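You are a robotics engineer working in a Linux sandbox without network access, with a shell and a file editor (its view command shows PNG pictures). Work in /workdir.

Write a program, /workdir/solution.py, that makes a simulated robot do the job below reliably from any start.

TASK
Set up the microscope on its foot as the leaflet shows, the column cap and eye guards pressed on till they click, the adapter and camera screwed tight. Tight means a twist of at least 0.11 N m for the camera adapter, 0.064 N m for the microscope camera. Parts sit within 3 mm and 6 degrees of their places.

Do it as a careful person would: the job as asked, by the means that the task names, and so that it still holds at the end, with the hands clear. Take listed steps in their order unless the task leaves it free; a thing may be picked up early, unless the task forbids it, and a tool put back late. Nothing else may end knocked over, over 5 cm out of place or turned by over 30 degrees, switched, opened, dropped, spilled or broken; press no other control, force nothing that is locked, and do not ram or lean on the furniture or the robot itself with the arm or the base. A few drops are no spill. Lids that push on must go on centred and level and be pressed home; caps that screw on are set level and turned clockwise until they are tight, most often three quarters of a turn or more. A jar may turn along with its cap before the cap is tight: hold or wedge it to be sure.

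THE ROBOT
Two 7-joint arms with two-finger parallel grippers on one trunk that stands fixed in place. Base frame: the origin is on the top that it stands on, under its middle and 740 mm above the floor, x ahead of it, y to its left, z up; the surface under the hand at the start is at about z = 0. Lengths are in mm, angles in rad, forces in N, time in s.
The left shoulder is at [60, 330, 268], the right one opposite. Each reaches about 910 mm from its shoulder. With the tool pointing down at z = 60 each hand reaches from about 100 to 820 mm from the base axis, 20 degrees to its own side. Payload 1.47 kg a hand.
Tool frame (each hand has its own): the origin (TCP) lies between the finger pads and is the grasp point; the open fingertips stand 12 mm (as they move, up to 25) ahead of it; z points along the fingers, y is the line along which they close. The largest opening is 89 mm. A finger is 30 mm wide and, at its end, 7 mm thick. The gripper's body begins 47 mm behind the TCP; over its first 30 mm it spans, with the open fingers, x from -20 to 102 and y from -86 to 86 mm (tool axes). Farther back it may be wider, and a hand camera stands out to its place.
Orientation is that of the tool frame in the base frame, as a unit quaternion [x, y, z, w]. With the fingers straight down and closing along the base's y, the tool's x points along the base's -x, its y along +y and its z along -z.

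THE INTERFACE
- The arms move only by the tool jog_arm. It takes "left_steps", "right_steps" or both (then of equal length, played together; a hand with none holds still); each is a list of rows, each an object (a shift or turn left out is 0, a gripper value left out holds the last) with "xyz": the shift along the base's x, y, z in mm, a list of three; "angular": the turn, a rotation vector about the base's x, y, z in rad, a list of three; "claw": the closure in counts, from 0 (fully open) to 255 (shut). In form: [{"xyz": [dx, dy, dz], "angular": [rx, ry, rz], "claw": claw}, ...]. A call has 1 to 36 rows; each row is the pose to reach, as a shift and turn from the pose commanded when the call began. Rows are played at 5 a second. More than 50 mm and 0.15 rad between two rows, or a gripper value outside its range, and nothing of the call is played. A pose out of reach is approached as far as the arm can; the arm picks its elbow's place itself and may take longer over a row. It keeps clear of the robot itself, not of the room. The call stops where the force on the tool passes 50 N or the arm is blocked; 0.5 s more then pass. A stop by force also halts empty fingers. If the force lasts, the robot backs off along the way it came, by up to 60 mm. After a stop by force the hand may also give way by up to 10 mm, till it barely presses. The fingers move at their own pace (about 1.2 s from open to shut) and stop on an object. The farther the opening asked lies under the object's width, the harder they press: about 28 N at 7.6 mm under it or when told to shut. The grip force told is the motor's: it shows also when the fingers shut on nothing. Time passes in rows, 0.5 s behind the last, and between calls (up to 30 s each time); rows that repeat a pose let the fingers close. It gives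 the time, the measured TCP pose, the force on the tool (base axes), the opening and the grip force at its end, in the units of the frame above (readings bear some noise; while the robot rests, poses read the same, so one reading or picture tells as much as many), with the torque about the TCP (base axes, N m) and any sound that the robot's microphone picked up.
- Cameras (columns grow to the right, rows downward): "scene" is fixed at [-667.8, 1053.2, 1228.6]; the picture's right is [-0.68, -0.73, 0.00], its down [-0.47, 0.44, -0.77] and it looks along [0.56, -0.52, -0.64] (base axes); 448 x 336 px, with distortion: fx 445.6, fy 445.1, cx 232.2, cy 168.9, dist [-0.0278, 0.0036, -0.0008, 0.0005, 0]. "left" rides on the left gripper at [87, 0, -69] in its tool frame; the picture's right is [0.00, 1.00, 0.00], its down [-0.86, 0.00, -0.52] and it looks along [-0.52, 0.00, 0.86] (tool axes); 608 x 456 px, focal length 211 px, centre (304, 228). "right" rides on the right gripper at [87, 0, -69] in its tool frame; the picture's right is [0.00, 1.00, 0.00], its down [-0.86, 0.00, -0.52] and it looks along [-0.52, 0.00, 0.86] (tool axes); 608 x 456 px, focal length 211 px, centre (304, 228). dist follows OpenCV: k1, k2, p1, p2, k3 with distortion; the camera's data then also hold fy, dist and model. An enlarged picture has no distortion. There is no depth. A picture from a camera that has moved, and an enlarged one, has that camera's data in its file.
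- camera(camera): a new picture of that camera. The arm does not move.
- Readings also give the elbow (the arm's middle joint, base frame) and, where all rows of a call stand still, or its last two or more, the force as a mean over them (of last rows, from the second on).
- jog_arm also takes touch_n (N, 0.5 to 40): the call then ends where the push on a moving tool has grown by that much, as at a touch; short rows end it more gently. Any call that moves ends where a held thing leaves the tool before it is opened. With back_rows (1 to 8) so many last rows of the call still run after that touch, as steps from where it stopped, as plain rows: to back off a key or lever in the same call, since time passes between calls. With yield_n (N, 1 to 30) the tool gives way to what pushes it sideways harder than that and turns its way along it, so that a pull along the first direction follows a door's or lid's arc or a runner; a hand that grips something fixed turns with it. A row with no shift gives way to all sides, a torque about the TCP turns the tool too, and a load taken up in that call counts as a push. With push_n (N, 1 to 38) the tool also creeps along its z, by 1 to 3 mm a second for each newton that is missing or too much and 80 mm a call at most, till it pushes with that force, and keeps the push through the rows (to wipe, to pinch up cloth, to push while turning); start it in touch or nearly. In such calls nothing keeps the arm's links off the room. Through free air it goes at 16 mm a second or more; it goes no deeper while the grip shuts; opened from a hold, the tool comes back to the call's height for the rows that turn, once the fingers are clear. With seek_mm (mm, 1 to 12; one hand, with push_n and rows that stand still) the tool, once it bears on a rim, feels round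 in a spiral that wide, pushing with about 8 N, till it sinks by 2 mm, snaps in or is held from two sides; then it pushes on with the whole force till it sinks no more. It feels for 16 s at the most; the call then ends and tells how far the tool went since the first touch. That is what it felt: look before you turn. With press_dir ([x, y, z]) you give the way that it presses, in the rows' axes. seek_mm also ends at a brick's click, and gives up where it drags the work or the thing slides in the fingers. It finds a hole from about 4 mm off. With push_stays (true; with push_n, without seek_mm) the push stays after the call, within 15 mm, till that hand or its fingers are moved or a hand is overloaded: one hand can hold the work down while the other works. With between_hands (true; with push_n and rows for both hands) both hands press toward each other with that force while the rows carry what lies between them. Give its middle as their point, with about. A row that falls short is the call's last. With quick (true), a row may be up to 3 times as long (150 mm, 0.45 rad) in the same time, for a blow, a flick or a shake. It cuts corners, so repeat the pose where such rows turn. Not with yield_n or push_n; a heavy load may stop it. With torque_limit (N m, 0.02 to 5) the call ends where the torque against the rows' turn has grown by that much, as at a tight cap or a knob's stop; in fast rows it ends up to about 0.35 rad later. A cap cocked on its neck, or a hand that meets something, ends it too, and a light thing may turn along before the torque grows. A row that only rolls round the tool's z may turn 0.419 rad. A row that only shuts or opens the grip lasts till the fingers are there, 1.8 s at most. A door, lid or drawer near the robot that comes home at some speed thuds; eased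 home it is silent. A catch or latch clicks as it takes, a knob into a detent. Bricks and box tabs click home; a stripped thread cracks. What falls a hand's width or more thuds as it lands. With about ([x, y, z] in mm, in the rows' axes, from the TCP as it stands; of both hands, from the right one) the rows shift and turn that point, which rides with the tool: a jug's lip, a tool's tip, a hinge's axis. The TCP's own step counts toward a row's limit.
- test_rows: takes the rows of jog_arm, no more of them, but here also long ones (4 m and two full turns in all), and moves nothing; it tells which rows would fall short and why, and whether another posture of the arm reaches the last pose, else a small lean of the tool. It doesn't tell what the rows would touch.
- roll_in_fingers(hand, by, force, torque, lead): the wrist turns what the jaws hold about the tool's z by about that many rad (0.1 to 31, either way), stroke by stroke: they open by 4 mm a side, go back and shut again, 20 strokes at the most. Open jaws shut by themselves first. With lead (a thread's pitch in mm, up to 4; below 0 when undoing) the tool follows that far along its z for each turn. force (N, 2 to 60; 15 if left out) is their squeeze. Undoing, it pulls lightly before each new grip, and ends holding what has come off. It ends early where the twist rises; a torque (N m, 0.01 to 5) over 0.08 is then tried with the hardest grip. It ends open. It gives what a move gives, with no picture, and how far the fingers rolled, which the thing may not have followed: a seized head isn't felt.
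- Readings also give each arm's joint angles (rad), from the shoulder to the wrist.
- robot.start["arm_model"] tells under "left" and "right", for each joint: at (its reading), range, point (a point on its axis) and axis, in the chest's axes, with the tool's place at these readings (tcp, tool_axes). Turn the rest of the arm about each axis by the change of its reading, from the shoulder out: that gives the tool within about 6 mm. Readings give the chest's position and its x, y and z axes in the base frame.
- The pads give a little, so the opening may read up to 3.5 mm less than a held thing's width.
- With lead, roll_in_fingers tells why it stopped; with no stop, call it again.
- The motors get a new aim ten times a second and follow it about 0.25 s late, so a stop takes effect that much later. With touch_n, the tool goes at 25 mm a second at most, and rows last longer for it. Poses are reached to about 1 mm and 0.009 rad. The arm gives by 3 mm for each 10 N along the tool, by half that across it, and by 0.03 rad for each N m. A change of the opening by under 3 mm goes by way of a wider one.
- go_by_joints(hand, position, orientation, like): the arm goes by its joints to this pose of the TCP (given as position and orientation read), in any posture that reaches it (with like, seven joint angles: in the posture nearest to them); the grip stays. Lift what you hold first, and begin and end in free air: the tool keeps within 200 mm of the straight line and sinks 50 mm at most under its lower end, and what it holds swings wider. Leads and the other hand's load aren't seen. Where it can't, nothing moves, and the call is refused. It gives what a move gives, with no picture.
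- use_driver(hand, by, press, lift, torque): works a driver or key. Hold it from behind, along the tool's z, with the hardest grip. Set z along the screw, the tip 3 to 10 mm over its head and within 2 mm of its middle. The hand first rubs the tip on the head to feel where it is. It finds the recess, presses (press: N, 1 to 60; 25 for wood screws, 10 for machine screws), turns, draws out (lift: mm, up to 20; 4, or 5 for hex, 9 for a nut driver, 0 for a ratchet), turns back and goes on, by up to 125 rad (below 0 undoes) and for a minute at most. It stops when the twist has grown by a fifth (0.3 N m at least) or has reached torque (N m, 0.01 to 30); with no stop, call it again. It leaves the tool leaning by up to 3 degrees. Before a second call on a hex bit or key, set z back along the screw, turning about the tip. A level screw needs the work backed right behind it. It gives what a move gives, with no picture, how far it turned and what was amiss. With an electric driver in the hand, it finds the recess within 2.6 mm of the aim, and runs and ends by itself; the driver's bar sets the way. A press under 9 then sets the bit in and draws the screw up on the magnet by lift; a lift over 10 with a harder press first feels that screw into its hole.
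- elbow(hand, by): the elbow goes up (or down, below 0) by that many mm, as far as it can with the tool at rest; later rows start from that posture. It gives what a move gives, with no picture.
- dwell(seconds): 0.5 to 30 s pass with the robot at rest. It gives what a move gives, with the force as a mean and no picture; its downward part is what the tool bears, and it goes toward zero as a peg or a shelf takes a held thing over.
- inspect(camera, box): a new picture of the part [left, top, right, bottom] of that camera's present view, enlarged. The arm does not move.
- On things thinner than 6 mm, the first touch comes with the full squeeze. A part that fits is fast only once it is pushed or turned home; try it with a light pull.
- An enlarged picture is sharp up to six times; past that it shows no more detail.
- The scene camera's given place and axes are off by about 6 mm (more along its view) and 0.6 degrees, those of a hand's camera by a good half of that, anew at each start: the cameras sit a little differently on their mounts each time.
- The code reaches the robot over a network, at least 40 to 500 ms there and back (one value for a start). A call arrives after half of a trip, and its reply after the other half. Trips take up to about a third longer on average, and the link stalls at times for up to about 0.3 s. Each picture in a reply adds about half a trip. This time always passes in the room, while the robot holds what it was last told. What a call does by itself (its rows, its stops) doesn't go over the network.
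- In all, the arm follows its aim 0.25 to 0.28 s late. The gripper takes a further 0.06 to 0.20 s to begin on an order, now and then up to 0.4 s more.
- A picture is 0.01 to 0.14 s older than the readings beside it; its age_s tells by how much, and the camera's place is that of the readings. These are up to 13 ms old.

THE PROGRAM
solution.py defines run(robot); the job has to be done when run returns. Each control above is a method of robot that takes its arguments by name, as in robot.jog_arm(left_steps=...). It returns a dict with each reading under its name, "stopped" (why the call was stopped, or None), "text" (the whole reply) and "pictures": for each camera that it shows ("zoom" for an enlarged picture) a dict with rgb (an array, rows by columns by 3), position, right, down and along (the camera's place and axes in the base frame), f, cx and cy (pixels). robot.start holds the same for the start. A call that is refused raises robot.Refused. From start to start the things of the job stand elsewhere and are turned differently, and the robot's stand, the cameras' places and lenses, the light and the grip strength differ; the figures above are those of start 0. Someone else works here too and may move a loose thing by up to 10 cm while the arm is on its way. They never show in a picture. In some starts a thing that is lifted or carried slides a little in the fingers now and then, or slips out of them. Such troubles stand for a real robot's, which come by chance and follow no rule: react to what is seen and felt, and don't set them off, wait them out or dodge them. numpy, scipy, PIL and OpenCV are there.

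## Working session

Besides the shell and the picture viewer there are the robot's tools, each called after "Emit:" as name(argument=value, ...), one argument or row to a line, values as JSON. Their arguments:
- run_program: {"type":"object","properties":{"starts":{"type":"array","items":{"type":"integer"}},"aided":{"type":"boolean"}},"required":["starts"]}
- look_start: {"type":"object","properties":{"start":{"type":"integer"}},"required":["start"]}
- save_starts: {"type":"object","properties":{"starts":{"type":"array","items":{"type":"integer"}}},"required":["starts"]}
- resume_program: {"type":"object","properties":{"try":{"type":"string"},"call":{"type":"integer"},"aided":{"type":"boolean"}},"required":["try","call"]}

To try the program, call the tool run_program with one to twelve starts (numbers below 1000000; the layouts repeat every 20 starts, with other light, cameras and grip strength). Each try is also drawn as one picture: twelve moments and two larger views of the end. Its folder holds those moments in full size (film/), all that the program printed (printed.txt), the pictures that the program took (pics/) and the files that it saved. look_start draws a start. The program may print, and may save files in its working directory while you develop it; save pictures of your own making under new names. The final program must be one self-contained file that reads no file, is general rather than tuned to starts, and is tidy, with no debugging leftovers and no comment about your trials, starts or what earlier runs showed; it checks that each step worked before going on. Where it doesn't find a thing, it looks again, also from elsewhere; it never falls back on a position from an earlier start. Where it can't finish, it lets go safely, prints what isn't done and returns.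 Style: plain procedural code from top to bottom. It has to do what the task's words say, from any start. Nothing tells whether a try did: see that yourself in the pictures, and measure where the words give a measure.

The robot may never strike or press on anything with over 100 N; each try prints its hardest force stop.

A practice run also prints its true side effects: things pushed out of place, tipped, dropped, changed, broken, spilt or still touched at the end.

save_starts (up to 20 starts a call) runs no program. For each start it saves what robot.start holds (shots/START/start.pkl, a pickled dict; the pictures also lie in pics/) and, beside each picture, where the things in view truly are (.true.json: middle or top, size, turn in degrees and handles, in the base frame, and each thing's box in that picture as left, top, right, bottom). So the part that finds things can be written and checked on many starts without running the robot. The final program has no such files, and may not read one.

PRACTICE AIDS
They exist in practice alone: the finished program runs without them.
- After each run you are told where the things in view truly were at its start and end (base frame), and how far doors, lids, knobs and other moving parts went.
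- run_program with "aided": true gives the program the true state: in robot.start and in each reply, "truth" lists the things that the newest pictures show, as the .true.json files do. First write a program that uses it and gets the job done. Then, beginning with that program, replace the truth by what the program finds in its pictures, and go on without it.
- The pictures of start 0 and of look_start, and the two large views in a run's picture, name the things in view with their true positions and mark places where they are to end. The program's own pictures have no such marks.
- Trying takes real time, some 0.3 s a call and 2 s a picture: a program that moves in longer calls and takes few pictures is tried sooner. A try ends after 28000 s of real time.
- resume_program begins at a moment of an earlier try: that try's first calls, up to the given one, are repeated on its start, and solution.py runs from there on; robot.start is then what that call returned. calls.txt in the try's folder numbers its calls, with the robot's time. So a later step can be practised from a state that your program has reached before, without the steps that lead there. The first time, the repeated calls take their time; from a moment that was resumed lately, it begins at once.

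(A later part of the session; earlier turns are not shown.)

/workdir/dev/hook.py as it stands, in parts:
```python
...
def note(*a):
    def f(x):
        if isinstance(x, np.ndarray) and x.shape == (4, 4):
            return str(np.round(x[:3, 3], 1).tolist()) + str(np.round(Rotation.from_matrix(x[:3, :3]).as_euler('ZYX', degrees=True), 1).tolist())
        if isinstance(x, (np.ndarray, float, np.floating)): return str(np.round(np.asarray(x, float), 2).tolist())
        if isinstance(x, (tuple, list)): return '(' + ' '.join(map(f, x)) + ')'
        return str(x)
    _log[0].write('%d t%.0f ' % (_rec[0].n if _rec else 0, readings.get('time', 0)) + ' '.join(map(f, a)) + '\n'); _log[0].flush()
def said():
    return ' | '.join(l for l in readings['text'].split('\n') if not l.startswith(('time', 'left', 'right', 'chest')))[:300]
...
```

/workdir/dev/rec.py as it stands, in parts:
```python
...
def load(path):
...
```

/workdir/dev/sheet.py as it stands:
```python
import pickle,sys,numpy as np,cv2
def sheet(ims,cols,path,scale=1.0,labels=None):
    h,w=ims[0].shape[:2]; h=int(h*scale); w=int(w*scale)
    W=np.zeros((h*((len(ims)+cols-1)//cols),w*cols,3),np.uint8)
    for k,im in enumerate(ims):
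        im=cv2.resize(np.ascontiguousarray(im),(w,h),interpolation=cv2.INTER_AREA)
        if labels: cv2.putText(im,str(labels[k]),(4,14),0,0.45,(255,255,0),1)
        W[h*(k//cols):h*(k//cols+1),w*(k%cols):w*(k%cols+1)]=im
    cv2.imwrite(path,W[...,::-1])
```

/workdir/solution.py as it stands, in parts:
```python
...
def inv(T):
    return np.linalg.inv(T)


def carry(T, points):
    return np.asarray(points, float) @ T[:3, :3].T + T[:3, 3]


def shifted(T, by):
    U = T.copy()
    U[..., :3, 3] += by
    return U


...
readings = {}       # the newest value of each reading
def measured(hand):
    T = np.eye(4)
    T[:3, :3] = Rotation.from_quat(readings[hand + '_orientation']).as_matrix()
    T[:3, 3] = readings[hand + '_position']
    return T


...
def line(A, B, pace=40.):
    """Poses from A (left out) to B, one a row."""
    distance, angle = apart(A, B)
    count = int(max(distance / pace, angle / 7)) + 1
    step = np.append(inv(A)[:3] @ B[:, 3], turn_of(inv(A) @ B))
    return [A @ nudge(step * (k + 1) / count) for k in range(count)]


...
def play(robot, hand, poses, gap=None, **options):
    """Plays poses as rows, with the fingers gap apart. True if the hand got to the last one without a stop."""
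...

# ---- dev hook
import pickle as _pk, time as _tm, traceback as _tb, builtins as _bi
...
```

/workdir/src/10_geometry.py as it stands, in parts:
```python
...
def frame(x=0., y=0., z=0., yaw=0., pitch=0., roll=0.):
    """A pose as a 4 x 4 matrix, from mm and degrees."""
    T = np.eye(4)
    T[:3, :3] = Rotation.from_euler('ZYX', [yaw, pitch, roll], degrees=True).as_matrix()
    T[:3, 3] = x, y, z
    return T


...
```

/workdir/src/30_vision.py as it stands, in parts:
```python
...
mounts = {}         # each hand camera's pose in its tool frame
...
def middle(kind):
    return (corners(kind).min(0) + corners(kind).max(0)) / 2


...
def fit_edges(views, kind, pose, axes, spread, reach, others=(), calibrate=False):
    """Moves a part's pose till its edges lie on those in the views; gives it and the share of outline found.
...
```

```bash
cd /workdir && sed -n 255,330p runs/015_start18/calls.txt | cut -c1-200; ls runs/015_start18; cat dev/pics.py dev/rec.py dev/s6.py
```

```text
255 570.2 s jog_arm
256 571.5 s jog_arm
257 576.4 s jog_arm
258 581.1 s jog_arm
259 584.2 s jog_arm
260 585.0 s jog_arm
261 585.2 s inspect
262 587.0 s jog_arm
263 587.9 s jog_arm
264 589.8 s jog_arm
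265 592.1 s jog_arm
266 594.5 s jog_arm
267 596.5 s jog_arm
268 596.7 s inspect
269 602.1 s jog_arm
270 606.8 s jog_arm
271 607.0 s inspect
272 611.3 s jog_arm
273 612.2 s jog_arm
274 613.7 s jog_arm
275 615.0 s jog_arm
276 619.9 s jog_arm
277 624.5 s jog_arm
278 625.4 s jog_arm
279 625.6 s inspect
280 627.0 s jog_arm
281 629.1 s jog_arm
282 631.4 s jog_arm
283 633.6 s jog_arm
284 635.7 s jog_arm
285 635.9 s inspect
286 641.4 s jog_arm
287 646.1 s jog_arm
288 649.2 s jog_arm
289 649.4 s inspect
290 653.6 s jog_arm
291 654.5 s jog_arm
292 656.2 s jog_arm
293 657.5 s jog_arm
294 662.6 s jog_arm
295 666.1 s jog_arm
296 667.0 s jog_arm
297 667.2 s inspect
298 668.8 s jog_arm
299 669.7 s jog_arm
300 670.6 s jog_arm
301 673.0 s jog_arm
302 675.3 s jog_arm
303 677.5 s jog_arm
304 679.5 s jog_arm
305 679.7 s inspect
306 687.0 s jog_arm
307 688.3 s jog_arm
308 688.4 s inspect
309 692.7 s jog_arm
310 693.6 s jog_arm
311 695.1 s jog_arm
312 696.4 s jog_arm
313 701.2 s jog_arm
314 704.5 s jog_arm
315 705.4 s jog_arm
316 705.6 s inspect
317 707.3 s jog_arm
318 708.2 s jog_arm
319 709.1 s jog_arm
320 711.1 s jog_arm
321 713.4 s jog_arm
322 715.7 s jog_arm
323 718.4 s jog_arm
324 720.8 s jog_arm
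325 723.1 s jog_arm
326 725.4 s jog_arm
327 727.7 s jog_arm
328 730.0 s jog_arm
329 732.3 s jog_arm
330 734.6 s jog_arm
calls.pkl
calls.txt
film
film.png
log.txt
pics
printed.txt
solution.py
import sys; sys.path.insert(0,'/workdir/dev')
from rec import load
import numpy as np,cv2
C=load(sys.argv[1]); ims=[]
for a in sys.argv[2:]:
    p=list(C[int(a)][2]['pictures'].values())[0]; im=cv2.resize(p['rgb'],(608,456)); im=np.uint8(255*(im/255.)**0.7)[...,::-1].copy()
    cv2.putText(im,a,(5,20),0,0.7,(0,255,255),2); ims.append(im)
n=3 if len(ims)>4 or len(ims)==3 else 2
while len(ims)%n: ims.append(0*ims[0])
cv2.imwrite('/workdir/v/a.png',np.vstack([np.hstack(ims[i:i+n]) for i in range(0,len(ims),n)]))
import pickle,cv2,numpy as np
def load(path):
    out=[]; f=open(path+'/calls.pkl','rb')
    while True:
        try: n,k,r=pickle.load(f)
        except EOFError: break
        if isinstance(r,dict) and r.get('pictures'):
            for p in r['pictures'].values(): p['rgb']=cv2.imdecode(p['rgb'],1)
        out.append((n,k,r))
    return out
from data import *
import time
L=pickle.load(open('dev/layouts.pkl','rb'))
readings.update(pickle.load(open('shots/0/start.pkl','rb')))
for n in range(int(sys.argv[1]),int(sys.argv[2])):
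    tr=true_things([(0,0,{'truth':L[n]})]); things[:]=[dict(kind=k,pose=T,fitted=k=='foot') for k,T in tr]
    bx=([T[0,3] for k,T in tr if k=='board']+[272])[0]
    room['table']=np.array([-100,bx+471,-900,900]); room['clutter']=np.zeros(GRID.shape[:2])
    built=[[t for t in things if t['kind']=='foot'][0]]; t=time.time(); o=[]
    for step in STEPS:
        parent=built[step['on']]
        loose=[thing for thing in things if thing['kind']==step['kind'] and not thing['fitted']]
        short=step.get('short',0); goal=parent['pose']@step['seat']@frame(z=short)
        if not loose:
            thing=dict(kind=step['kind']); things.append(thing); o.append(step['kind'][:3]+'?')
        else:
            plan,thing=min([(plan_carry(thing,goal,step['depth']+12-short),thing) for thing in loose],key=lambda e:e[0]['cost'])
            o.append(step['kind'][:3]+('%.1f%s%.0f'%(plan['cost'],plan['hand'][0],np.degrees(np.arccos(-plan['tool'][2,2]))) if 'hand' in plan else 'XXX'))
        thing['pose']=parent['pose']@step['seat']; thing['fitted']=True; built.append(thing)
    print(n,np.round(built[0]['pose'][:2,3]),'%.0f'%np.degrees(turn_of(built[0]['pose'])[2]),' '.join(o),'%.0fs'%(time.time()-t),flush=True)
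```

```bash
cd /workdir && head -130 runs/015_start18/log.txt | cut -c1-250 | grep -v "^[0-9]* t[0-9]* travel"
```

```text
49 t122 calibrated [375.1, 8.5, -0.0][-91.0, -0.0, -0.0] 0.95 ([-1.7, -1.1, 0.1][0.1, -0.3, -0.2] [1.9, -4.1, -0.7][-0.1, -0.1, -0.1])
49 t122 [-50.0, 740.0, -645.0, 995.0] ((foot [375.1, 8.5, -0.0][-91.0, -0.0, -0.0] None) (cap [469.9, 330.2, 0.0][1.5, -0.0, -0.0] (1.3 0.8)) (camera [304.3, -392.2, -0.0][51.4, -0.0, -0.0] (1.29 0.84)) (sleeve [201.6, 288.4, 0.0][163.3, 0.0, 0.0] (1
49 t122 PLAN clamp 0.42 right [0.0, -0.0, 26.3][-0.0, 0.0, 180.0]
54 t170 seen clamp [530.4, 146.4, -0.0][11.9, 0.0, 0.0] 0.94 (0.62 0.26)
56 t176 down [-0.46, -0.25, 0.03]
57 t178 gripped 53.9 27.7 [-0.3, -0.2, 0.7]
61 t185 held [0.6, 0.1, 0.1][0.3, 0.0, -0.1] 0.96
61 t185 parent foot [0.4, 0.3, 0.5][0.2, -0.0, -0.0] 0.9
65 t190 aligned [0.57, -0.72, 6.87] [0.8, 0.01, -2.3] [0.01, -0.01, -0.01] 53.9 
66 t192 touch [0.07, 0.18, -0.04] [0.51, -0.49, 1.2] [-0.02, -0.06, 0.04] 53.9 stopped in row 6 (right hand): the force on the tool changed by as much as was asked; the commanded pose now lies on the row's line, as far along as the tool got
67 t194 push [0.11, 0.12, -0.04] [-1.32, 1.18, 6.6] [0.09, 0.01, 0.07] 53.9 
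68 t196 open [0.07, 0.08, -0.04] [0.32, -0.99, -0.4] [0.01, 0.03, -0.02] 63.6 
70 t198 placed clamp [-0.3, -0.2, 0.3][-0.1, 0.6, -0.1] 0.97
70 t198 PLAN board 2.95 right [-0.0, 0.0, 23.7][180.0, 0.0, 180.0]
72 t202 seen board [271.9, 205.3, 12.0][-90.0, 0.0, -0.0] 0.97 (1.24 3.69)
74 t207 down [0.75, -0.86, -0.01]
75 t208 gripped 29.8 27.8 [-0.4, 0.9, 0.1]
79 t213 held [-0.1, 0.1, 0.8][0.1, -0.5, 0.0] 0.97
79 t213 parent clamp [-0.2, -0.1, 0.1][-0.1, 0.0, -0.0] 0.94
82 t216 aligned [-0.49, 0.18, 6.44] [0.21, -0.7, 0.2] [0.0, -0.02, 0.02] 29.8 
83 t219 touch [0.0, 0.29, 0.94] [-0.1, -0.2, 1.0] [0.01, -0.02, -0.0] 29.8 stopped in row 7 (right hand): the force on the tool changed by as much as was asked; the commanded pose now lies on the row's line, as far along as the tool got
84 t221 push [-0.88, 1.24, 0.94] [1.91, -0.37, 6.4] [-0.05, -0.02, 0.02] 29.8 
85 t223 open [-0.71, 1.27, 0.94] [-0.3, -0.1, -0.5] [-0.0, 0.01, 0.02] 39.8 
87 t225 placed board [-0.7, 0.5, -0.7][0.3, 0.3, 0.2] 0.96
87 t225 PLAN lamp 0.49 left [2.0, -0.0, 33.3][-0.0, 0.0, 180.0]
92 t241 seen lamp [457.3, 243.9, 0.0][31.8, -0.0, -0.0] 0.92 (0.39 1.2)
93 t246 down [0.06, 0.74, 0.35]
94 t247 gripped 31.8 27.6 [1.5, 0.0, 0.5]
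99 t255 held [-0.5, 0.3, 0.6][0.1, 0.1, 0.2] 0.96
99 t255 parent foot [0.1, -0.4, -0.2][-0.1, -0.0, 0.0] 0.95
101 t258 aligned [-0.5, -0.01, 16.8] [-0.9, 0.28, 0.1] [-0.01, 0.03, 0.04] 31.8 
102 t260 touch [-0.39, 0.09, 10.92] [0.72, -1.09, -0.3] [0.02, -0.03, -0.0] 31.8 stopped in row 8 (left hand): the force on the tool changed by as much as was asked; the commanded pose now lies on the row's line, as far along as the tool got
103 t262 push [-0.45, 0.14, -0.09] [-4.71, -5.18, 12.6] [-0.21, 0.05, -0.02] 31.8 
104 t264 open [-0.45, 0.04, -0.09] [0.79, 0.81, 0.5] [0.0, -0.01, 0.03] 41.8 
106 t266 placed lamp [0.2, 0.1, 0.5][0.1, 0.3, 0.1] 0.93
106 t266 PLAN lamp 0.43 left [2.0, 0.0, 33.3][180.0, 0.0, 180.0]
109 t272 seen lamp [458.4, 387.5, 0.0][118.5, 0.0, -0.0] 0.92 (0.79 0.28)
112 t279 down [0.87, -0.06, 0.15]
113 t280 gripped 31.2 28.1 [0.2, 0.1, -0.1]
118 t288 held [-0.7, 0.4, -0.1][-0.0, 0.6, 0.2] 0.91
118 t288 parent foot [0.6, 0.1, 0.4][0.0, 0.0, 0.0] 0.97
121 t292 aligned [-0.19, 0.25, 17.76] [0.42, -1.19, -0.4] [0.01, -0.01, 0.03] 31.2 
122 t294 touch [-0.71, -0.91, 11.97] [-0.0, 0.1, 0.3] [0.01, -0.02, 0.03] 31.2 stopped in row 7 (left hand): the force on the tool changed by as much as was asked; the commanded pose now lies on the row's line, as far along as the tool got
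123 t296 push [-0.53, -0.91, 11.76] [7.02, 4.72, 14.5] [0.21, -0.23, -0.02] 31.2 
124 t298 push [-0.43, -0.81, 11.66] [6.62, 4.72, 15.5] [0.23, -0.19, 0.0] 31.2 
125 t301 seek [0.02, -0.37, -0.54] [0.68, 0.91, 0.8] [0.07, -0.03, 0.0] 31.2 the left tool went since the first touch: [-1.5, 2.0, -12.3] | stopped in row 4 (left hand): it sank and bears again, or is held from two sides; the commanded pose is now th
126 t302 open [-0.23, -0.53, -0.63] [-0.19, -0.8, 0.8] [-0.01, -0.01, 0.0] 41.5 
128 t304 placed lamp [0.1, -0.1, -0.2][-0.1, 0.3, -0.1] 0.93
128 t304 PLAN column 0.07 left [0.0, -0.0, 170.6][-0.0, 0.0, 180.0]
130 t310 seen column [369.7, 302.1, 0.0][-3.7, 0.0, -0.0] 0.91 (1.33 0.38)
132 t314 down [-0.2, 0.68, -0.19]
133 t316 gripped 26.1 28.2 [0.4, -0.4, 0.3]
137 t323 held [1.1, 0.3, -0.5][0.1, -0.1, -0.0] 0.96
137 t323 parent foot [-0.0, -0.1, -0.1][0.0, -0.0, 0.0] 0.8
138 t324 aligned [-0.77, -0.07, 64.11] [-0.21, 0.4, -2.6] [-0.02, 0.01, 0.04] 26.1 
139 t329 touch [0.59, -1.01, 0.52] [-1.2, -0.02, 2.1] [0.05, 0.04, 0.01] 26.1 
140 t331 push [0.83, -0.56, 0.52] [-3.24, -3.26, 14.5] [-0.16, 0.2, 0.09] 26.1 
141 t334 open [0.77, -1.11, 0.42] [0.11, -0.8, -0.9] [0.01, -0.01, -0.01] 35.4 
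143 t336 placed column [-0.8, -0.3, -0.5][-0.2, 0.2, 0.1] 0.91
143 t336 PLAN sleeve 2.31 left [6.0, -0.0, 52.3][-0.0, 15.0, 180.0]
145 t342 seen sleeve [201.7, 287.4, 0.0][-16.5, 0.0, -0.0] 0.98 (1.0 0.22)
146 t346 down [-0.1, -0.35, -0.89]
147 t348 gripped 36.7 27.2 [0.3, -0.7, 0.5]
151 t355 held [-0.2, 0.2, -0.6][0.2, -0.6, -0.1] 0.97
151 t355 parent column [-1.3, -0.4, 0.2][-0.0, -0.0, -0.0] 0.92
153 t358 aligned [-0.51, -0.34, 137.63] [-0.7, -0.01, -0.1] [-0.01, -0.03, -0.01] 36.7 
155 t364 touch [-0.95, 0.73, 48.47] [1.51, -0.77, -0.4] [-0.05, -0.06, -0.02] 36.7 
156 t365 open [-1.29, 0.78, 48.58] [1.0, 0.12, -0.0] [0.01, -0.02, -0.04] 46.9 
158 t367 placed sleeve [-0.4, -0.7, -0.0][0.8, 0.4, 0.0] 0.95
158 t367 PLAN bracket 0.13 left [0.0, -47.0, 26.8][90.0, 0.0, 180.0]
161 t377 seen bracket [610.5, 52.9, 0.0][-18.3, -0.0, 0.0] 0.85 (1.02 0.43)
163 t382 down [-0.29, -0.35, -0.12]
164 t384 gripped 75.8 27.7 [0.3, 0.2, -0.3]
168 t391 held [0.8, 0.3, 0.2][0.0, 0.1, 0.1] 0.97
168 t391 parent column [-0.1, -0.1, 0.0][-0.4, 0.0, -0.0] 0.89
171 t395 aligned [0.82, -0.05, 102.19] [0.59, 0.41, -4.6] [-0.07, -0.0, 0.0] 75.8 
173 t402 touch [0.76, -0.47, -0.12] [0.02, -0.9, -1.7] [-0.02, -0.05, -0.0] 75.8 stopped in row 7 (left hand): the force on the tool changed by as much as was asked; the commanded pose now lies on the row's line, as far along as the tool got
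174 t404 push [1.05, 0.5, -0.12] [-4.62, -4.88, 11.8] [0.07, 0.16, 0.07] 75.8 
175 t406 open [0.66, 0.14, -0.12] [-0.8, -0.11, 0.1] [0.02, 0.02, 0.05] 85.7 
177 t408 placed bracket [0.5, -0.7, 0.3][0.2, 0.1, -0.1] 0.84
177 t408 PLAN cap 0.24 left [-0.0, -0.0, 27.4][-90.0, 0.0, 180.0]
179 t414 seen cap [470.5, 330.0, 0.0][103.6, 0.0, 0.0] 0.95 (0.65 2.94)
181 t419 down [-0.1, 0.1, 0.38]
182 t420 gripped 30.1 27.8 [0.0, 0.6, 0.1]
187 t429 held [-0.1, 0.2, 0.3][0.0, -0.0, 0.0] 0.94
187 t429 parent column [-1.1, -1.0, 0.2][0.2, -0.0, 0.0] 0.92
190 t432 aligned [-0.58, 0.08, 14.02] [0.1, 0.2, 0.9] [0.0, -0.04, -0.02] 30.1 
191 t435 touch [1.07, -0.65, 9.22] [-1.09, -0.42, 1.3] [0.04, 0.03, 0.01] 30.1 stopped in row 8 (left hand): the force on the tool changed by as much as was asked; the commanded pose now lies on the row's line, as far along as the tool got
192 t437 push [1.09, -2.05, -7.98] [-6.36, 3.39, 16.6] [0.05, 0.12, 0.05] 29.8 heard: snap
193 t439 open [0.79, -1.95, -7.98] [-0.2, -0.1, -0.0] [0.02, -0.01, 0.01] 39.5 
195 t441 placed cap [0.6, -0.1, 2.4][-0.1, 0.6, 0.1] 0.95
195 t441 PLAN zoom 0.43 left [-0.0, -0.0, 79.8][-90.0, 0.0, 180.0]
199 t451 seen zoom [155.3, -152.6, -0.0][161.6, -0.0, 0.0] 0.98 (1.04 0.71)
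200 t456 down [-0.1, -0.06, -0.68]
201 t458 gripped 54.2 27.1 [0.1, 0.2, -0.4]
205 t464 held [0.8, 0.2, -0.8][0.1, -0.6, -0.2] 0.9
205 t464 parent bracket [0.4, 0.6, 0.2][0.2, 0.0, 0.0] 0.91
208 t468 aligned [-0.23, -0.26, 35.04] [-0.29, -0.31, -5.0] [0.02, -0.02, 0.02] 54.2 
209 t471 touch [-0.32, -0.19, 1.14] [0.95, 3.12, 1.3] [0.13, 0.01, -0.01] 54.2 
210 t474 push [-0.62, -0.25, 1.04] [3.44, 3.56, 6.5] [0.12, -0.09, 0.05] 54.2 
211 t476 push [-0.66, -0.26, 1.04] [2.73, 4.25, 7.6] [0.14, -0.07, 0.03] 54.2 
212 t478 open [-0.27, -0.05, 1.24] [-0.39, -0.51, 0.5] [-0.02, -0.0, 0.02] 63.4 
214 t480 placed zoom [-0.0, 0.1, 1.0][-0.7, 0.2, 0.4] 0.9
214 t480 PLAN head 0.13 left [0.0, 19.0, 41.8][90.0, 0.0, 180.0]
216 t484 seen head [426.3, -161.3, 0.1][-73.0, 0.0, -0.0] 0.98 (0.78 0.22)
```

```bash
cd /workdir && cat > dev/x_guard.py <<'EOF'

def run(robot):
    readings.update(robot.start)
    hand = 'right'
    T0 = measured(hand)
    axis = -T0[:3, 2]
    note('start', T0, list(robot.start.keys()))
    def say(tag):
        note(tag, carry(inv(T0), measured(hand)[:3, 3]), np.array(readings[hand + '_ft_force']) @ T0[:3, :3], np.array(readings.get(hand + '_mean force', [0,0,0])) @ T0[:3, :3],
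             np.array(readings[hand + '_wrist_torque']) @ T0[:3, :3], readings[hand + '_finger_gap'], said())
    robot.inspect(camera=hand, box=[204, 200, 404, 350])
    for force in (8, 14, 20, 26, 32, 38):
        play(robot, hand, [measured(hand)] * 8, push_n=force)
        say('push %d' % force)
        robot.inspect(camera=hand, box=[204, 200, 404, 350])
        if 'snap' in readings['text'] or 'snap' in said():
            break
    play(robot, hand, [measured(hand)], 46)
    say('open')
    play(robot, hand, line(measured(hand), shifted(measured(hand), axis * 40), 10))
    robot.inspect(camera=hand, box=[204, 150, 404, 300])
EOF
cat src/*.py dev/x_guard.py dev/hook.py > solution.py
```

```text
(no output)
```

Emit:
resume_program(
  try="015_start18",
  call=281,
  aided=true,
)

```text
start 18: the program ran to its end; ended at 650 s after 16 calls; force stops 0; side effects: none; picture: runs/016_start18/film.png
truly, at the start (base frame, mm): microscope foot middle [375.0, 9.0, 39.0], turned -91.0 degrees; board clamp middle [530.0, 146.0, 8.0], turned 12.0 degrees; practice board middle [272.0, 205.0, 14.0], turned -90.0 degrees; spot lamp middle [455.0, 394.0, 34.0], turned 119.0 degrees; spot lamp middle [463.0, 248.0, 34.0], turned 32.0 degrees; microscope column middle [371.0, 302.0, 97.0], turned 176.0 degrees; spacer sleeve middle [202.0, 288.0, 18.0], turned -16.0 degrees; focus bracket middle [593.0, 2.0, 32.0], turned -18.0 degrees; zoom body middle [155.0, -153.0, 48.0], turned 162.0 degrees; prism head middle [422.0, -163.0, 35.0], turned -73.0 degrees; microscope eyepiece middle [352.0, -277.0, 25.0], turned 160.0 degrees; microscope eyepiece middle [448.0, -499.0, 25.0], turned 54.0 degrees; column cap middle [470.0, 330.0, 7.0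], turned -107.0 degrees; eye guard middle [215.0, -479.0, 7.0], turned -147.0 degrees; eye guard middle [386.0, -360.0, 7.0], turned 11.0 degrees; camera adapter middle [174.0, -272.0, 18.0], turned -80.0 degrees
truly, at the end (base frame, mm): microscope foot middle [375.0, 9.0, 39.0], turned -91.0 degrees; board clamp middle [361.0, 9.0, 26.0], turned 89.0 degrees; practice board middle [361.0, 10.0, 32.0], turned -91.0 degrees; spot lamp middle [360.0, -48.0, 52.0], turned 88.0 degrees; spot lamp middle [361.0, 66.0, 52.0], turned -91.0 degrees; microscope column middle [455.0, 8.0, 115.0], turned 89.0 degrees; spacer sleeve middle [455.0, 8.0, 96.0], turned -91.0 degrees; focus bracket middle [400.0, 9.0, 145.0], turned -91.0 degrees; zoom body middle [360.0, 10.0, 151.0], turned 89.0 degrees; prism head middle [354.0, 10.0, 219.0], turned -91.0 degrees; microscope eyepiece middle [314.0, -21.0, 248.0], turned -26.0 degrees; microscope eyepiece middle [315.0, 41.0, 248.0], turned -37.0 degrees; column cap middle [454.0, 8.0, 211.0], turned 149.0 degrees; eye guard middle [215.0, -479.0, 7.0], turned -147.0 degrees; eye guard middle [312.0, -21.0, 273.0], turned -161.0 degrees; camera adapter middle [174.0, -272.0, 18.0], turned -80.0 degrees
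```

```bash
cd /workdir && cut -c1-900 runs/016_start18/log.txt; python dev/pics.py runs/016_start18 1 3 5 9 13 16
```

```text
0 t630 start [285.0, -23.0, 293.4][179.3, 34.7, -179.1] (stopped text time left_position left_orientation left_ft_force left_wrist_torque left_finger_gap left_grasp_force left_joint angles left_elbow right_position right_orientation right_ft_force right_wrist_torque right_finger_gap right_grasp_force right_joint angles right_elbow right joints allow a turn about the tool's z of chest position chest axes stopped in row 7 (right hand) truth pictures arm_model)
2 t632 push 8 [-0.38, 1.01, 0.12] [1.05, -1.67, -7.39] [1.0, -1.63, -7.53] [-0.03, 0.07, -0.03] 33.4 
4 t635 push 14 [-1.14, 2.06, 1.97] [0.91, -2.9, -12.99] [1.02, -2.17, -12.25] [-0.07, 0.13, -0.03] 33.4 
6 t638 push 20 [-2.27, 2.4, 8.23] [-0.69, -3.31, -18.81] [-0.1, -2.36, -16.72] [0.1, 0.08, -0.05] 34.1 
8 t640 push 26 [-3.09, 3.45, 10.0] [-0.82, -5.47, -26.11] [0.32, -5.01, -24.81] [0.1, 0.06, 0.02] 33.4 
10 t643 push 32 [-3.58, 3.84, 22.98] [-1.04, -4.65, -25.24] [-0.62, -4.85, -25.38] [0.15, 0.03, -0.05] 33.4 
12 t645 push 38 [-3.26, 4.22, 54.01] [-0.02, -4.27, -25.71] [-1.33, -3.44, -22.76] [-0.15, 0.02, 0.04] 32.9 
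14 t648 open [-3.07, 3.81, 53.77] [0.64, 0.39, 0.04] [0.05, -0.07, -0.06] [0.04, 0.01, 0.02] 46.1 
16 t650 END real 96 cpu 0
```

View /workdir/v/a.png

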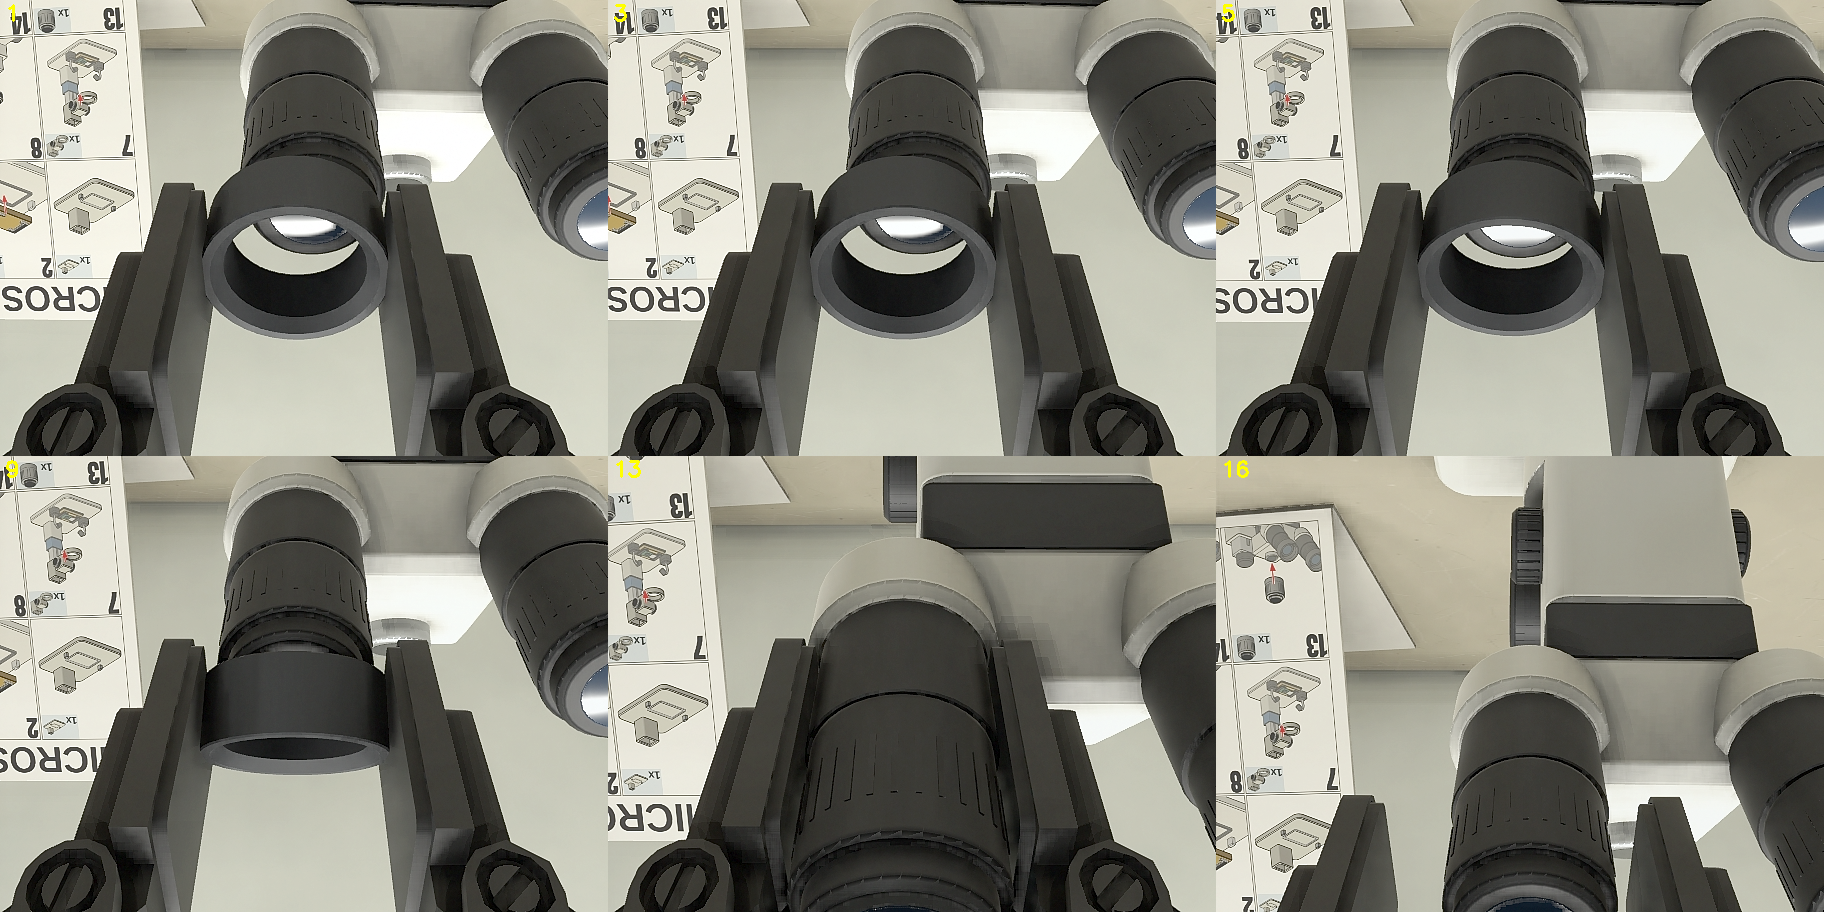

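```bash
cd /workdir; sed -n 130,175p runs/015_start18/log.txt | cut -c1-220 | grep -v "^[0-9]* t[0-9]* travel"; cat dev/data.py; grep -h "parent\|placed\|held" runs/015_start1[47]/log.txt runs/013*/log.txt | cut -d' ' -f3- | grep -v "^held" | sort | cut -c1-80 | awk '{printf "%s; ", $0} END {print ""}' | fold -w 4000
```

```text
216 t484 seen head [426.3, -161.3, 0.1][-73.0, 0.0, -0.0] 0.98 (0.78 0.22)
217 t489 down [-0.16, -0.69, -0.05]
218 t491 gripped 54.2 27.1 [1.0, -0.6, 0.3]
222 t497 held [1.1, 0.2, -0.3][0.2, -0.4, -0.1] 0.97
222 t497 parent zoom [0.4, -1.0, 0.6][-0.4, 0.0, 0.1] 0.94
225 t501 aligned [0.2, 0.33, 16.86] [-0.2, -0.2, -3.7] [0.07, 0.01, -0.06] 54.2 
226 t503 touch [-0.33, -0.06, 12.69] [0.01, -0.6, -3.0] [0.04, -0.05, -0.01] 54.2 stopped in row 8 (left hand): the force on the tool changed by as much as was asked; the commanded pose now lies on the row's line, as far
227 t506 push [0.3, 0.05, 1.19] [-1.31, -5.23, 7.6] [-0.03, 0.14, 0.01] 54.2 
228 t508 push [0.5, 0.06, 1.19] [-1.41, -5.33, 7.2] [-0.03, 0.15, 0.03] 54.2 
229 t510 open [0.4, -0.05, 1.29] [-0.31, 0.69, -0.6] [-0.0, 0.02, 0.02] 63.8 
231 t512 placed head [0.1, -1.1, 0.7][0.1, 0.1, 0.4] 0.95
231 t512 PLAN eyepiece 0.14 left [-0.0, -0.0, 47.4][-90.0, 0.0, 180.0]
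233 t517 seen eyepiece [351.5, -276.6, 0.0][93.9, 0.0, 0.0] 0.97 (0.34 0.72)
234 t522 down [-0.08, -0.45, -0.22]
235 t523 gripped 29.8 27.7 [-0.1, 0.1, 0.2]
240 t535 held [0.9, 0.4, -0.4][-0.0, -0.5, 0.1] 0.97
240 t535 parent head [-0.4, -2.2, 0.1][0.4, 0.1, 0.2] 0.94
242 t538 aligned [-0.41, 0.22, 21.72] [-0.51, -0.46, -1.51] [-0.02, -0.03, -0.0] 29.8 
243 t541 touch [-0.08, -1.06, -0.23] [1.23, -1.62, 1.13] [-0.01, -0.03, -0.03] 29.8 
244 t543 push [2.49, 0.61, -1.18] [0.24, -2.06, 10.84] [0.03, 0.16, 0.02] 29.8 
245 t545 open [1.93, -0.15, -0.85] [-0.11, -0.1, -0.66] [0.02, -0.01, 0.01] 39.5 
247 t547 placed eyepiece [3.2, -2.2, -2.6][-0.3, -2.8, -3.2] 0.74
247 t547 PLAN eyepiece 0.16 right [-0.0, -0.0, 47.4][-90.0, 0.0, 180.0]
252 t563 seen eyepiece [448.1, -498.5, 0.0][7.6, 0.0, 0.0] 0.95 (1.89 7.63)
254 t569 down [0.0, 0.11, 0.08]
255 t570 gripped 30.0 27.8 [1.0, 0.7, 0.7]
261 t585 held [-0.1, 0.1, 1.3][0.0, -0.3, 0.0] 0.95
261 t585 parent head [0.8, -3.0, 0.1][1.5, -0.1, 0.3] 0.98
263 t588 aligned [0.33, -0.06, 22.24] [-0.8, -0.13, -0.16] [-0.0, 0.02, 0.01] 29.6 
264 t590 touch [-1.14, -0.22, 19.51] [0.11, -1.06, -0.12] [-0.02, -0.06, 0.0] 29.6 stopped in row 6 (right hand): the force on the tool changed by as much as was asked; the commanded pose now lies on the row's line, as f
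265 t592 push [-2.51, 0.5, -1.18] [1.13, -1.27, 11.75] [0.05, -0.19, -0.03] 29.6 
266 t594 open [-1.96, -0.5, -0.92] [0.79, 0.51, 0.01] [0.01, 0.01, 0.0] 40.5 
268 t596 placed eyepiece [-2.3, -1.9, -3.3][0.5, 1.8, -3.2] 0.83
268 t596 PLAN guard 0.38 right [-0.0, -0.0, 27.1][-90.0, 0.0, 180.0]
271 t607 seen guard [386.6, -360.4, 0.0][84.9, -0.0, 0.0] 0.97 (0.97 1.23)
273 t612 down [0.18, -0.22, -0.3]
274 t614 gripped 34.1 27.4 [-0.6, -0.2, 0.0]
279 t625 held [-0.9, 0.1, -0.7][-0.0, 0.1, -0.0] 0.96
279 t625 parent eyepiece [-0.7, -0.0, -0.1][-0.0, -0.0, 0.0] 0.68
import sys,glob,pickle; sys.path.insert(0,'/workdir/dev')
from rec import load
from sheet import sheet
for f in sorted(glob.glob('/workdir/src/*.py')): exec(compile(open(f).read(),f,'exec'))
NAMES={'microscope foot':'foot','board clamp':'clamp','practice board':'board','spot lamp':'lamp','microscope column':'column','spacer sleeve':'sleeve','focus bracket':'bracket','column cap':'cap','zoom body':'zoom','prism head':'head','microscope eyepiece':'eyepiece','eye guard':'guard','camera adapter':'adapter','microscope camera':'camera'}
OFF={'lamp':(-7.5,0),'bracket':(0,53.7),'head':(0,4.9)}
def true_things(C):
    d={}
    for n,k,r in C:
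        if isinstance(r,dict):
            for t in r.get('truth',[]):
                if t['name'] in NAMES:
                    kind=NAMES[t['name']]; c=t['centre']
                    if not any(kk==kind and np.hypot(cc[0]-c[0],cc[1]-c[1])<5 for kk,cc in d):
                        d[kind,tuple(c)]=frame(c[0],c[1],12 if kind=='board' else 0,t['yaw'])@frame(*OFF.get(kind,(0,0)))
    return [(k[0],T) for k,T in d.items()]
def survey_data(path):
    C=load(path); rd=dict(C[0][2]); pics=[]
    for n,k,r in C[1:]:
        if n in('camera','inspect'):
            pics.append((k['camera'],list(r['pictures'].values())[0],dict(rd)))
        elif isinstance(r,dict): rd.update(r)
    return C[0][2],pics,true_things(C)
parent bracket [0.1, 0.1, -0.1][0.2, -0.0, -0.0] 0.91; parent bracket [0.5, 0.8, -0.2][-0.0, 0.0, -0.0] 0.95; parent clamp [-0.2, 0.5, 0.2][0.0, 0.0, 0.0] 0.95; parent clamp [-0.2, 0.6, 0.3][-0.0, 0.0, -0.0] 0.94; parent clamp [-0.4, 0.5, 0.1][0.0, 0.0, -0.0] 0.96; parent clamp [-0.5, 0.5, 0.3][-0.2, 0.0, 0.0] 0.96; parent clamp [0.3, 0.9, 0.2][0.0, 0.0, -0.0] 0.96; parent clamp [1.3, -1.6, 0.2][-0.3, 0.0, 0.0] 0.34; parent column [-0.0, 0.3, -0.0][-0.0, 0.0, -0.0] 0.69; parent column [-0.3, -0.1, 0.0][0.0, -0.0, 0.0] 0.96; parent column [-0.5, 0.6, 0.5][-0.1, -0.0, -0.0] 0.88; parent column [-0.7, -2.0, 0.0][-0.0, -0.0, 0.0] 0.96; parent column [-0.9, -1.6, 0.2][0.2, -0.0, 0.0] 0.89; parent column [-2.3, -0.1, -0.0][-0.2, -0.0, 0.0] 0.93; parent column [0.1, -0.2, -0.1][-0.8, 0.0, -0.1] 0.94; parent column [0.1, 0.6, -0.0][0.0, 0.0, -0.0] 0.93; parent column [0.2, 1.2, 0.4][0.2, -0.0, -0.0] 0.95; parent column [0.3, -0.2, 0.0][-0.6, 0.0, -0.0] 0.87; parent column [0.7, -0.4, 0.0][0.0, 0.0, 0.0] 0.16; parent column [0.9, 0.4, 0.1][0.0, 0.0, 0.0] 0.8; parent column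 [1.2, -0.2, 0.1][0.0, 0.0, 0.0] 0.86; parent foot [-0.1, -1.1, -0.1][-0.1, 0.0, -0.0] 0.46; parent foot [-0.1, 0.2, 0.1][0.0, -0.0, 0.0] 0.7; parent foot [-0.1, 0.5, 0.5][-0.2, 0.0, -0.0] 0.89; parent foot [-0.2, 0.6, 0.2][0.1, 0.1, 0.0] 0.96; parent foot [-0.4, 0.4, -0.0][-0.1, 0.0, -0.1] 0.44; parent foot [-0.5, -0.1, -0.1][0.0, -0.0, 0.0] 0.84; parent foot [-0.5, 0.1, 0.3][0.2, 0.1, 0.1] 0.97; parent foot [-0.7, -0.2, 0.6][0.1, -0.0, 0.0] 0.98; parent foot [0.0, -0.1, -0.0][0.1, -0.0, 0.0] 0.78; parent foot [0.0, 0.6, 0.4][0.1, 0.1, -0.0] 0.95; parent foot [0.1, 0.1, 0.0][0.0, -0.0, 0.0] 0.78; parent foot [0.3, -0.2, 0.2][-0.0, 0.0, 0.0] 0.91; parent foot [0.3, -0.3, 0.1][0.0, -0.0, 0.0] 0.78; parent foot [0.3, -0.6, -0.0][0.1, -0.0, 0.0] 0.96; parent foot [0.3, 0.1, 0.2][0.1, 0.0, -0.0] 0.39; parent foot [0.3, 0.5, 0.5][0.0, -0.0, 0.0] 0.95; parent foot [0.4, 0.0, 0.1][0.2, 0.1, 0.1] 0.91; parent foot [0.5, 0.1, 0.3][0.2, 0.0, -0.0] 0.91; parent foot [0.5, 0.1, 0.8][0.0, 0.1, 0.0] 0.98; parent foot [0.5, 0.4, 0.1][0.1, 0.2, 0.0] 0.91; parent foot [0.5, 0.5, 0.7][0.2, 0.0, -0.1] 0.9; parent foot [0.6, 0.5, 0.6][0.0, 0.0, 0.0] 0.96; parent foot [0.7, 0.6, 0.5][-0.0, 0.0, 0.0] 0.97; parent foot [2.0, 0.9, 0.1][-0.0, -0.0, -0.0] 0.59; parent head [-0.6, -1.3, 0.2][-0.0, -0.0, 0.2] 0.97; parent zoom [-1.0, -1.4, 0.5][0.3, 0.0, 0.0] 0.9; placed board [-0.1, 0.9, -0.7][-0.3, 0.2, -0.0] 0.94; placed board [-2.3, 0.7, 3.2][2.2, -0.5, -2.3] 0.98; placed board [0.1, -0.2, -0.9][0.1, -1.0, 0.3] 0.43; placed board [0.3, 0.5, -0.7][-0.2, 0.2, 0.1] 0.94; placed board [0.4, -0.1, 0.2][-1.1, 0.0, 2.3] 0.7; placed board [0.9, 0.8, -0.2][-1.0, -0.8, 1.0] 0.53; placed bracket [-0.0, -0.1, 1.1][0.2, 0.3, 0.3] 0.76; placed bracket [-0.4, -0.5, 1.3][0.1, 0.4, 0.2] 0.76; placed bracket [-0.4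, -1.4, -0.0][-0.5, -0.3, -0.8] 0.9; placed bracket [0.5, -0.8, 0.3][-0.1, 0.2, -0.5] 0.92; placed bracket [1.0, -0.1, -1.4][-0.7, 0.9, -0.3] 0.23; placed cap [-0.2, -0.1, 2.4][0.0, 0.4, 0.1] 0.95; placed cap [0.2, 2.5, 2.8][0.1, 0.0, -0.1] 0.16; placed cap [1.0, -1.1, 2.4][0.1, 0.1, -0.1] 0.95; placed clamp [-0.9, 0.8, 0.6][-0.1, 0.8, -0.1] 0.97; placed clamp [-1.1, 0.4, 0.6][-0.2, 0.7, -0.0] 0.94; placed clamp [-1.2, 0.3, 0.4][0.0, 0.9, 0.0] 0.95; placed clamp [-1.2, 0.3, 0.7][-0.0, 0.2, -0.3] 0.9; placed clamp [-1.8, -1.3, 5.5][-0.1, -1.3, -0.4] 0.35; placed clamp [1.2, 0.4, 0.5][0.0, -0.8, -0.0] 0.95; placed column [-0.1, 0.2, 0.6][-0.1, -0.1, 0.0] 0.97; placed column [-0.5, -3.3, 1.0][-0.2, -0.0, -0.5] 0.92; placed column [-0.5, 0.3, 0.8][-0.1, -0.0, 0.1] 0.95; placed column [-0.7, -0.2, 0.6][-0.0, 0.0, 0.1] 0.99; placed column [-1.5, -0.1, -0.1][0.0, 0.3, 0.1] 0.91; placed column [0.9, 0.2, -0.5][-0.1, -0.6, 0.1] 0.9; placed eyepiece [-2.0, -0.8, 4.1][-1.0, 0.1, -2.9] 0.84; placed head [-0.9, -1.0, 0.8][0.1, 0.3, 0.5] 0.95; placed lamp [-0.2, 0.1, 0.9][0.0, -0.3, -0.2] 0.92; placed lamp [-0.3, 
-0.5, 0.1][-0.4, 0.4, -0.0] 0.91; placed lamp [-0.3, -0.6, 0.6][0.3, 0.3, -0.0] 0.92; placed lamp [-0.4, -0.4, -0.0][-0.1, 0.4, -0.0] 0.91; placed lamp [-0.4, 0.4, 1.0][0.2, -0.0, 0.0] 0.92; placed lamp [-0.4, 0.5, -0.1][-0.4, 0.2, -0.0] 0.9; placed lamp [-0.5, 1.0, 1.0][-0.0, -0.4, -0.0] 0.94; placed lamp [-0.7, 0.1, 1.2][-0.0, -0.3, 0.1] 0.94; placed lamp [0.1, 0.1, 0.2][0.0, 0.4, 0.1] 0.93; placed lamp [0.1, 0.3, 0.3][0.5, 0.3, 0.0] 0.93; placed lamp [0.3, -0.3, 0.9][-0.3, 0.3, 0.1] 0.93; placed lamp [2.5, -1.6, 0.5][-0.1, -0.4, -0.0] 0.81; placed sleeve [-0.3, 0.0, -0.0][-0.6, 0.3, 0.1] 0.97; placed sleeve [-0.4, 0.5, 0.1][0.5, -0.0, 0.4] 0.97; placed sleeve [0.4, -0.4,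 0.3][-0.1, -0.2, 0.1] 0.97; placed sleeve [0.4, 0.3, 0.1][0.8, -0.2, 0.2] 0.96; placed sleeve [1.8, 0.7, 2.3][-0.1, -0.3, -0.4] 0.44; placed zoom [-0.9, -2.0, 1.3][0.6, 0.0, -1.5] 0.85; placed zoom [1.6, -0.1, 1.0][-0.3, 0.2, 0.4] 0.92; seek [-0.51, -1.33, 1.36] [-1.5, -1.0, -2.4] [-0.04, -0.02, 0.03] 76.0 the left ; seek [-1.19, -8.61, 3.78] [-0.8, -2.4, 2.0] [0.25, -0.04, -0.02] 54.0 the left t; seek [0.58, 0.43, 0.34] [-0.11, -0.6, -2.3] [-0.09, 0.03, 0.03] 25.9 the left to; seek [0.68, -0.38, -0.5] [-1.1, 0.6, 1.9] [-0.02, 0.03, -0.04] 31.6 the left too; seek [0.9, -0.6, 1.03] [-2.19, -0.27, -0.8] [0.01, 0.02, 0.02] 76.0 the left too; 
```

```bash
cd /workdir && cat > dev/replay_old.py <<'EOF'
import sys,os,copy,pickle; sys.path.insert(0,'/workdir/dev')
from rec import load
path=sys.argv[1]; C=load(path)
src=open(path+'/solution.py').read().split('# ---- dev hook')[0]
exec(compile(src,'old','exec'))
def note(*a): pass
def said(): return ''
class R:
    class Refused(Exception): pass
    start=C[0][2]; n=0
    def __getattr__(s,name):
        def call(**k):
            R.n+=1
            assert C[R.n][0]==name,(R.n,name)
            if isinstance(C[R.n][2],tuple): raise R.Refused()
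            return C[R.n][2]
        return call
out=[]; states={}
_ff=fit_fitted; _fh=fit_held; _pc=plan_carry
def lite(v): return {k:v[k] for k in('hand','tool','gripper','f','centre','image')}
def fit_fitted(view,thing,others,spread):
    out.append(('fitted',R.n,lite(view),copy.deepcopy(thing),copy.deepcopy(others),dict(mounts))); return _ff(view,thing,others,spread)
def fit_held(view,thing):
    out.append(('held',R.n,lite(view),copy.deepcopy(thing),[],dict(mounts))); return _fh(view,thing)
def plan_carry(*a,**k):
    states[R.n]=copy.deepcopy(dict(things=things,room=room,mounts=mounts,table_tints=table_tints)); return _pc(*a,**k)
try: run(R())
except Exception as e: print('stop',R.n,repr(e))
pickle.dump((out,states),open('/workdir/dev/rp_%s.pkl'%os.path.basename(path),'wb'))
print(sorted(states))
EOF
(python dev/replay_old.py runs/015_start18 &  python dev/replay_old.py runs/015_start14; wait) 2>&1 | tail; grep -c . runs/015_start1[47]/log.txt; tail -5 runs/015_start14/log.txt | cut -c1-200
```

```text
stop 262 Refused()
[49, 65, 85, 103, 122, 142, 163, 186, 208, 224, 242, 258]
[49, 70, 87, 106, 128, 143, 158, 177, 195, 214, 231, 247, 268, 285, 305, 370]
runs/015_start14/log.txt:181
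runs/015_start17/log.txt:134
Refused: row 1 steps farther than a row can; nothing moved

262 t638 END real 1083 cpu 124
```

```bash
cd /workdir && cat > dev/ov.py <<'EOF'
import numpy as np,cv2
def overlay(G,view,items,label='',scale=1.5):
    im=cv2.resize(np.uint8(255*(np.clip(view['image'],0,255)/255.)**0.6)[...,::-1],None,fx=scale,fy=scale,interpolation=cv2.INTER_CUBIC)
    for kind,pose,others,col in items:
        p,t,r=G['visible_edges'](view,kind,pose,others)
        for u,v in G['project'](view,G['carry'](pose,p))[0]:
            cv2.circle(im,(int(((u+.5)*scale-.5)*16),int(((v+.5)*scale-.5)*16)),20,col,-1,cv2.LINE_AA,4)
    cv2.putText(im,label,(5,20),0,0.7,(0,255,255),2); return im
def tile(ims,n=2,out='/workdir/v/a.png'):
    while len(ims)%n: ims.append(0*ims[0])
    cv2.imwrite(out,np.vstack([np.hstack(ims[i:i+n]) for i in range(0,len(ims),n)]))
EOF
cat > dev/e1.py <<'EOF'
from data import *
from ov import *
out,states=pickle.load(open('dev/rp_015_start18.pkl','rb')); ims=[]
for what,n,view,thing,others,m in out:
    if what=='fitted' and n in (247,268,279,297):
        mounts.update(m)
        pose,s=fit_edges([view],thing['kind'],thing['pose'],thing['pose']@frame(*middle(thing['kind'])),[1,1,2,1,1,2],3,others)
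        print(n,thing['kind'],s,(inv(thing['pose'])@pose)[:3,3])
        ims.append(overlay(globals(),view,[(thing['kind'],thing['pose'],others,(0,0,255)),(thing['kind'],pose,others,(0,255,0))],str(n)))
tile(ims)
EOF
python dev/e1.py
```

```text
247 eyepiece 0.7377049180327869 [ 3.23456241 -2.15727161 -2.61300865]
268 eyepiece 0.8305084745762712 [-2.2600261  -1.90392263 -3.28869911]
279 eyepiece 0.8351648351648352 [-3.26686134 -5.14700845  2.08615411]
297 eyepiece 0.8372093023255814 [-2.8350993  -1.10029694  2.14388611]
```

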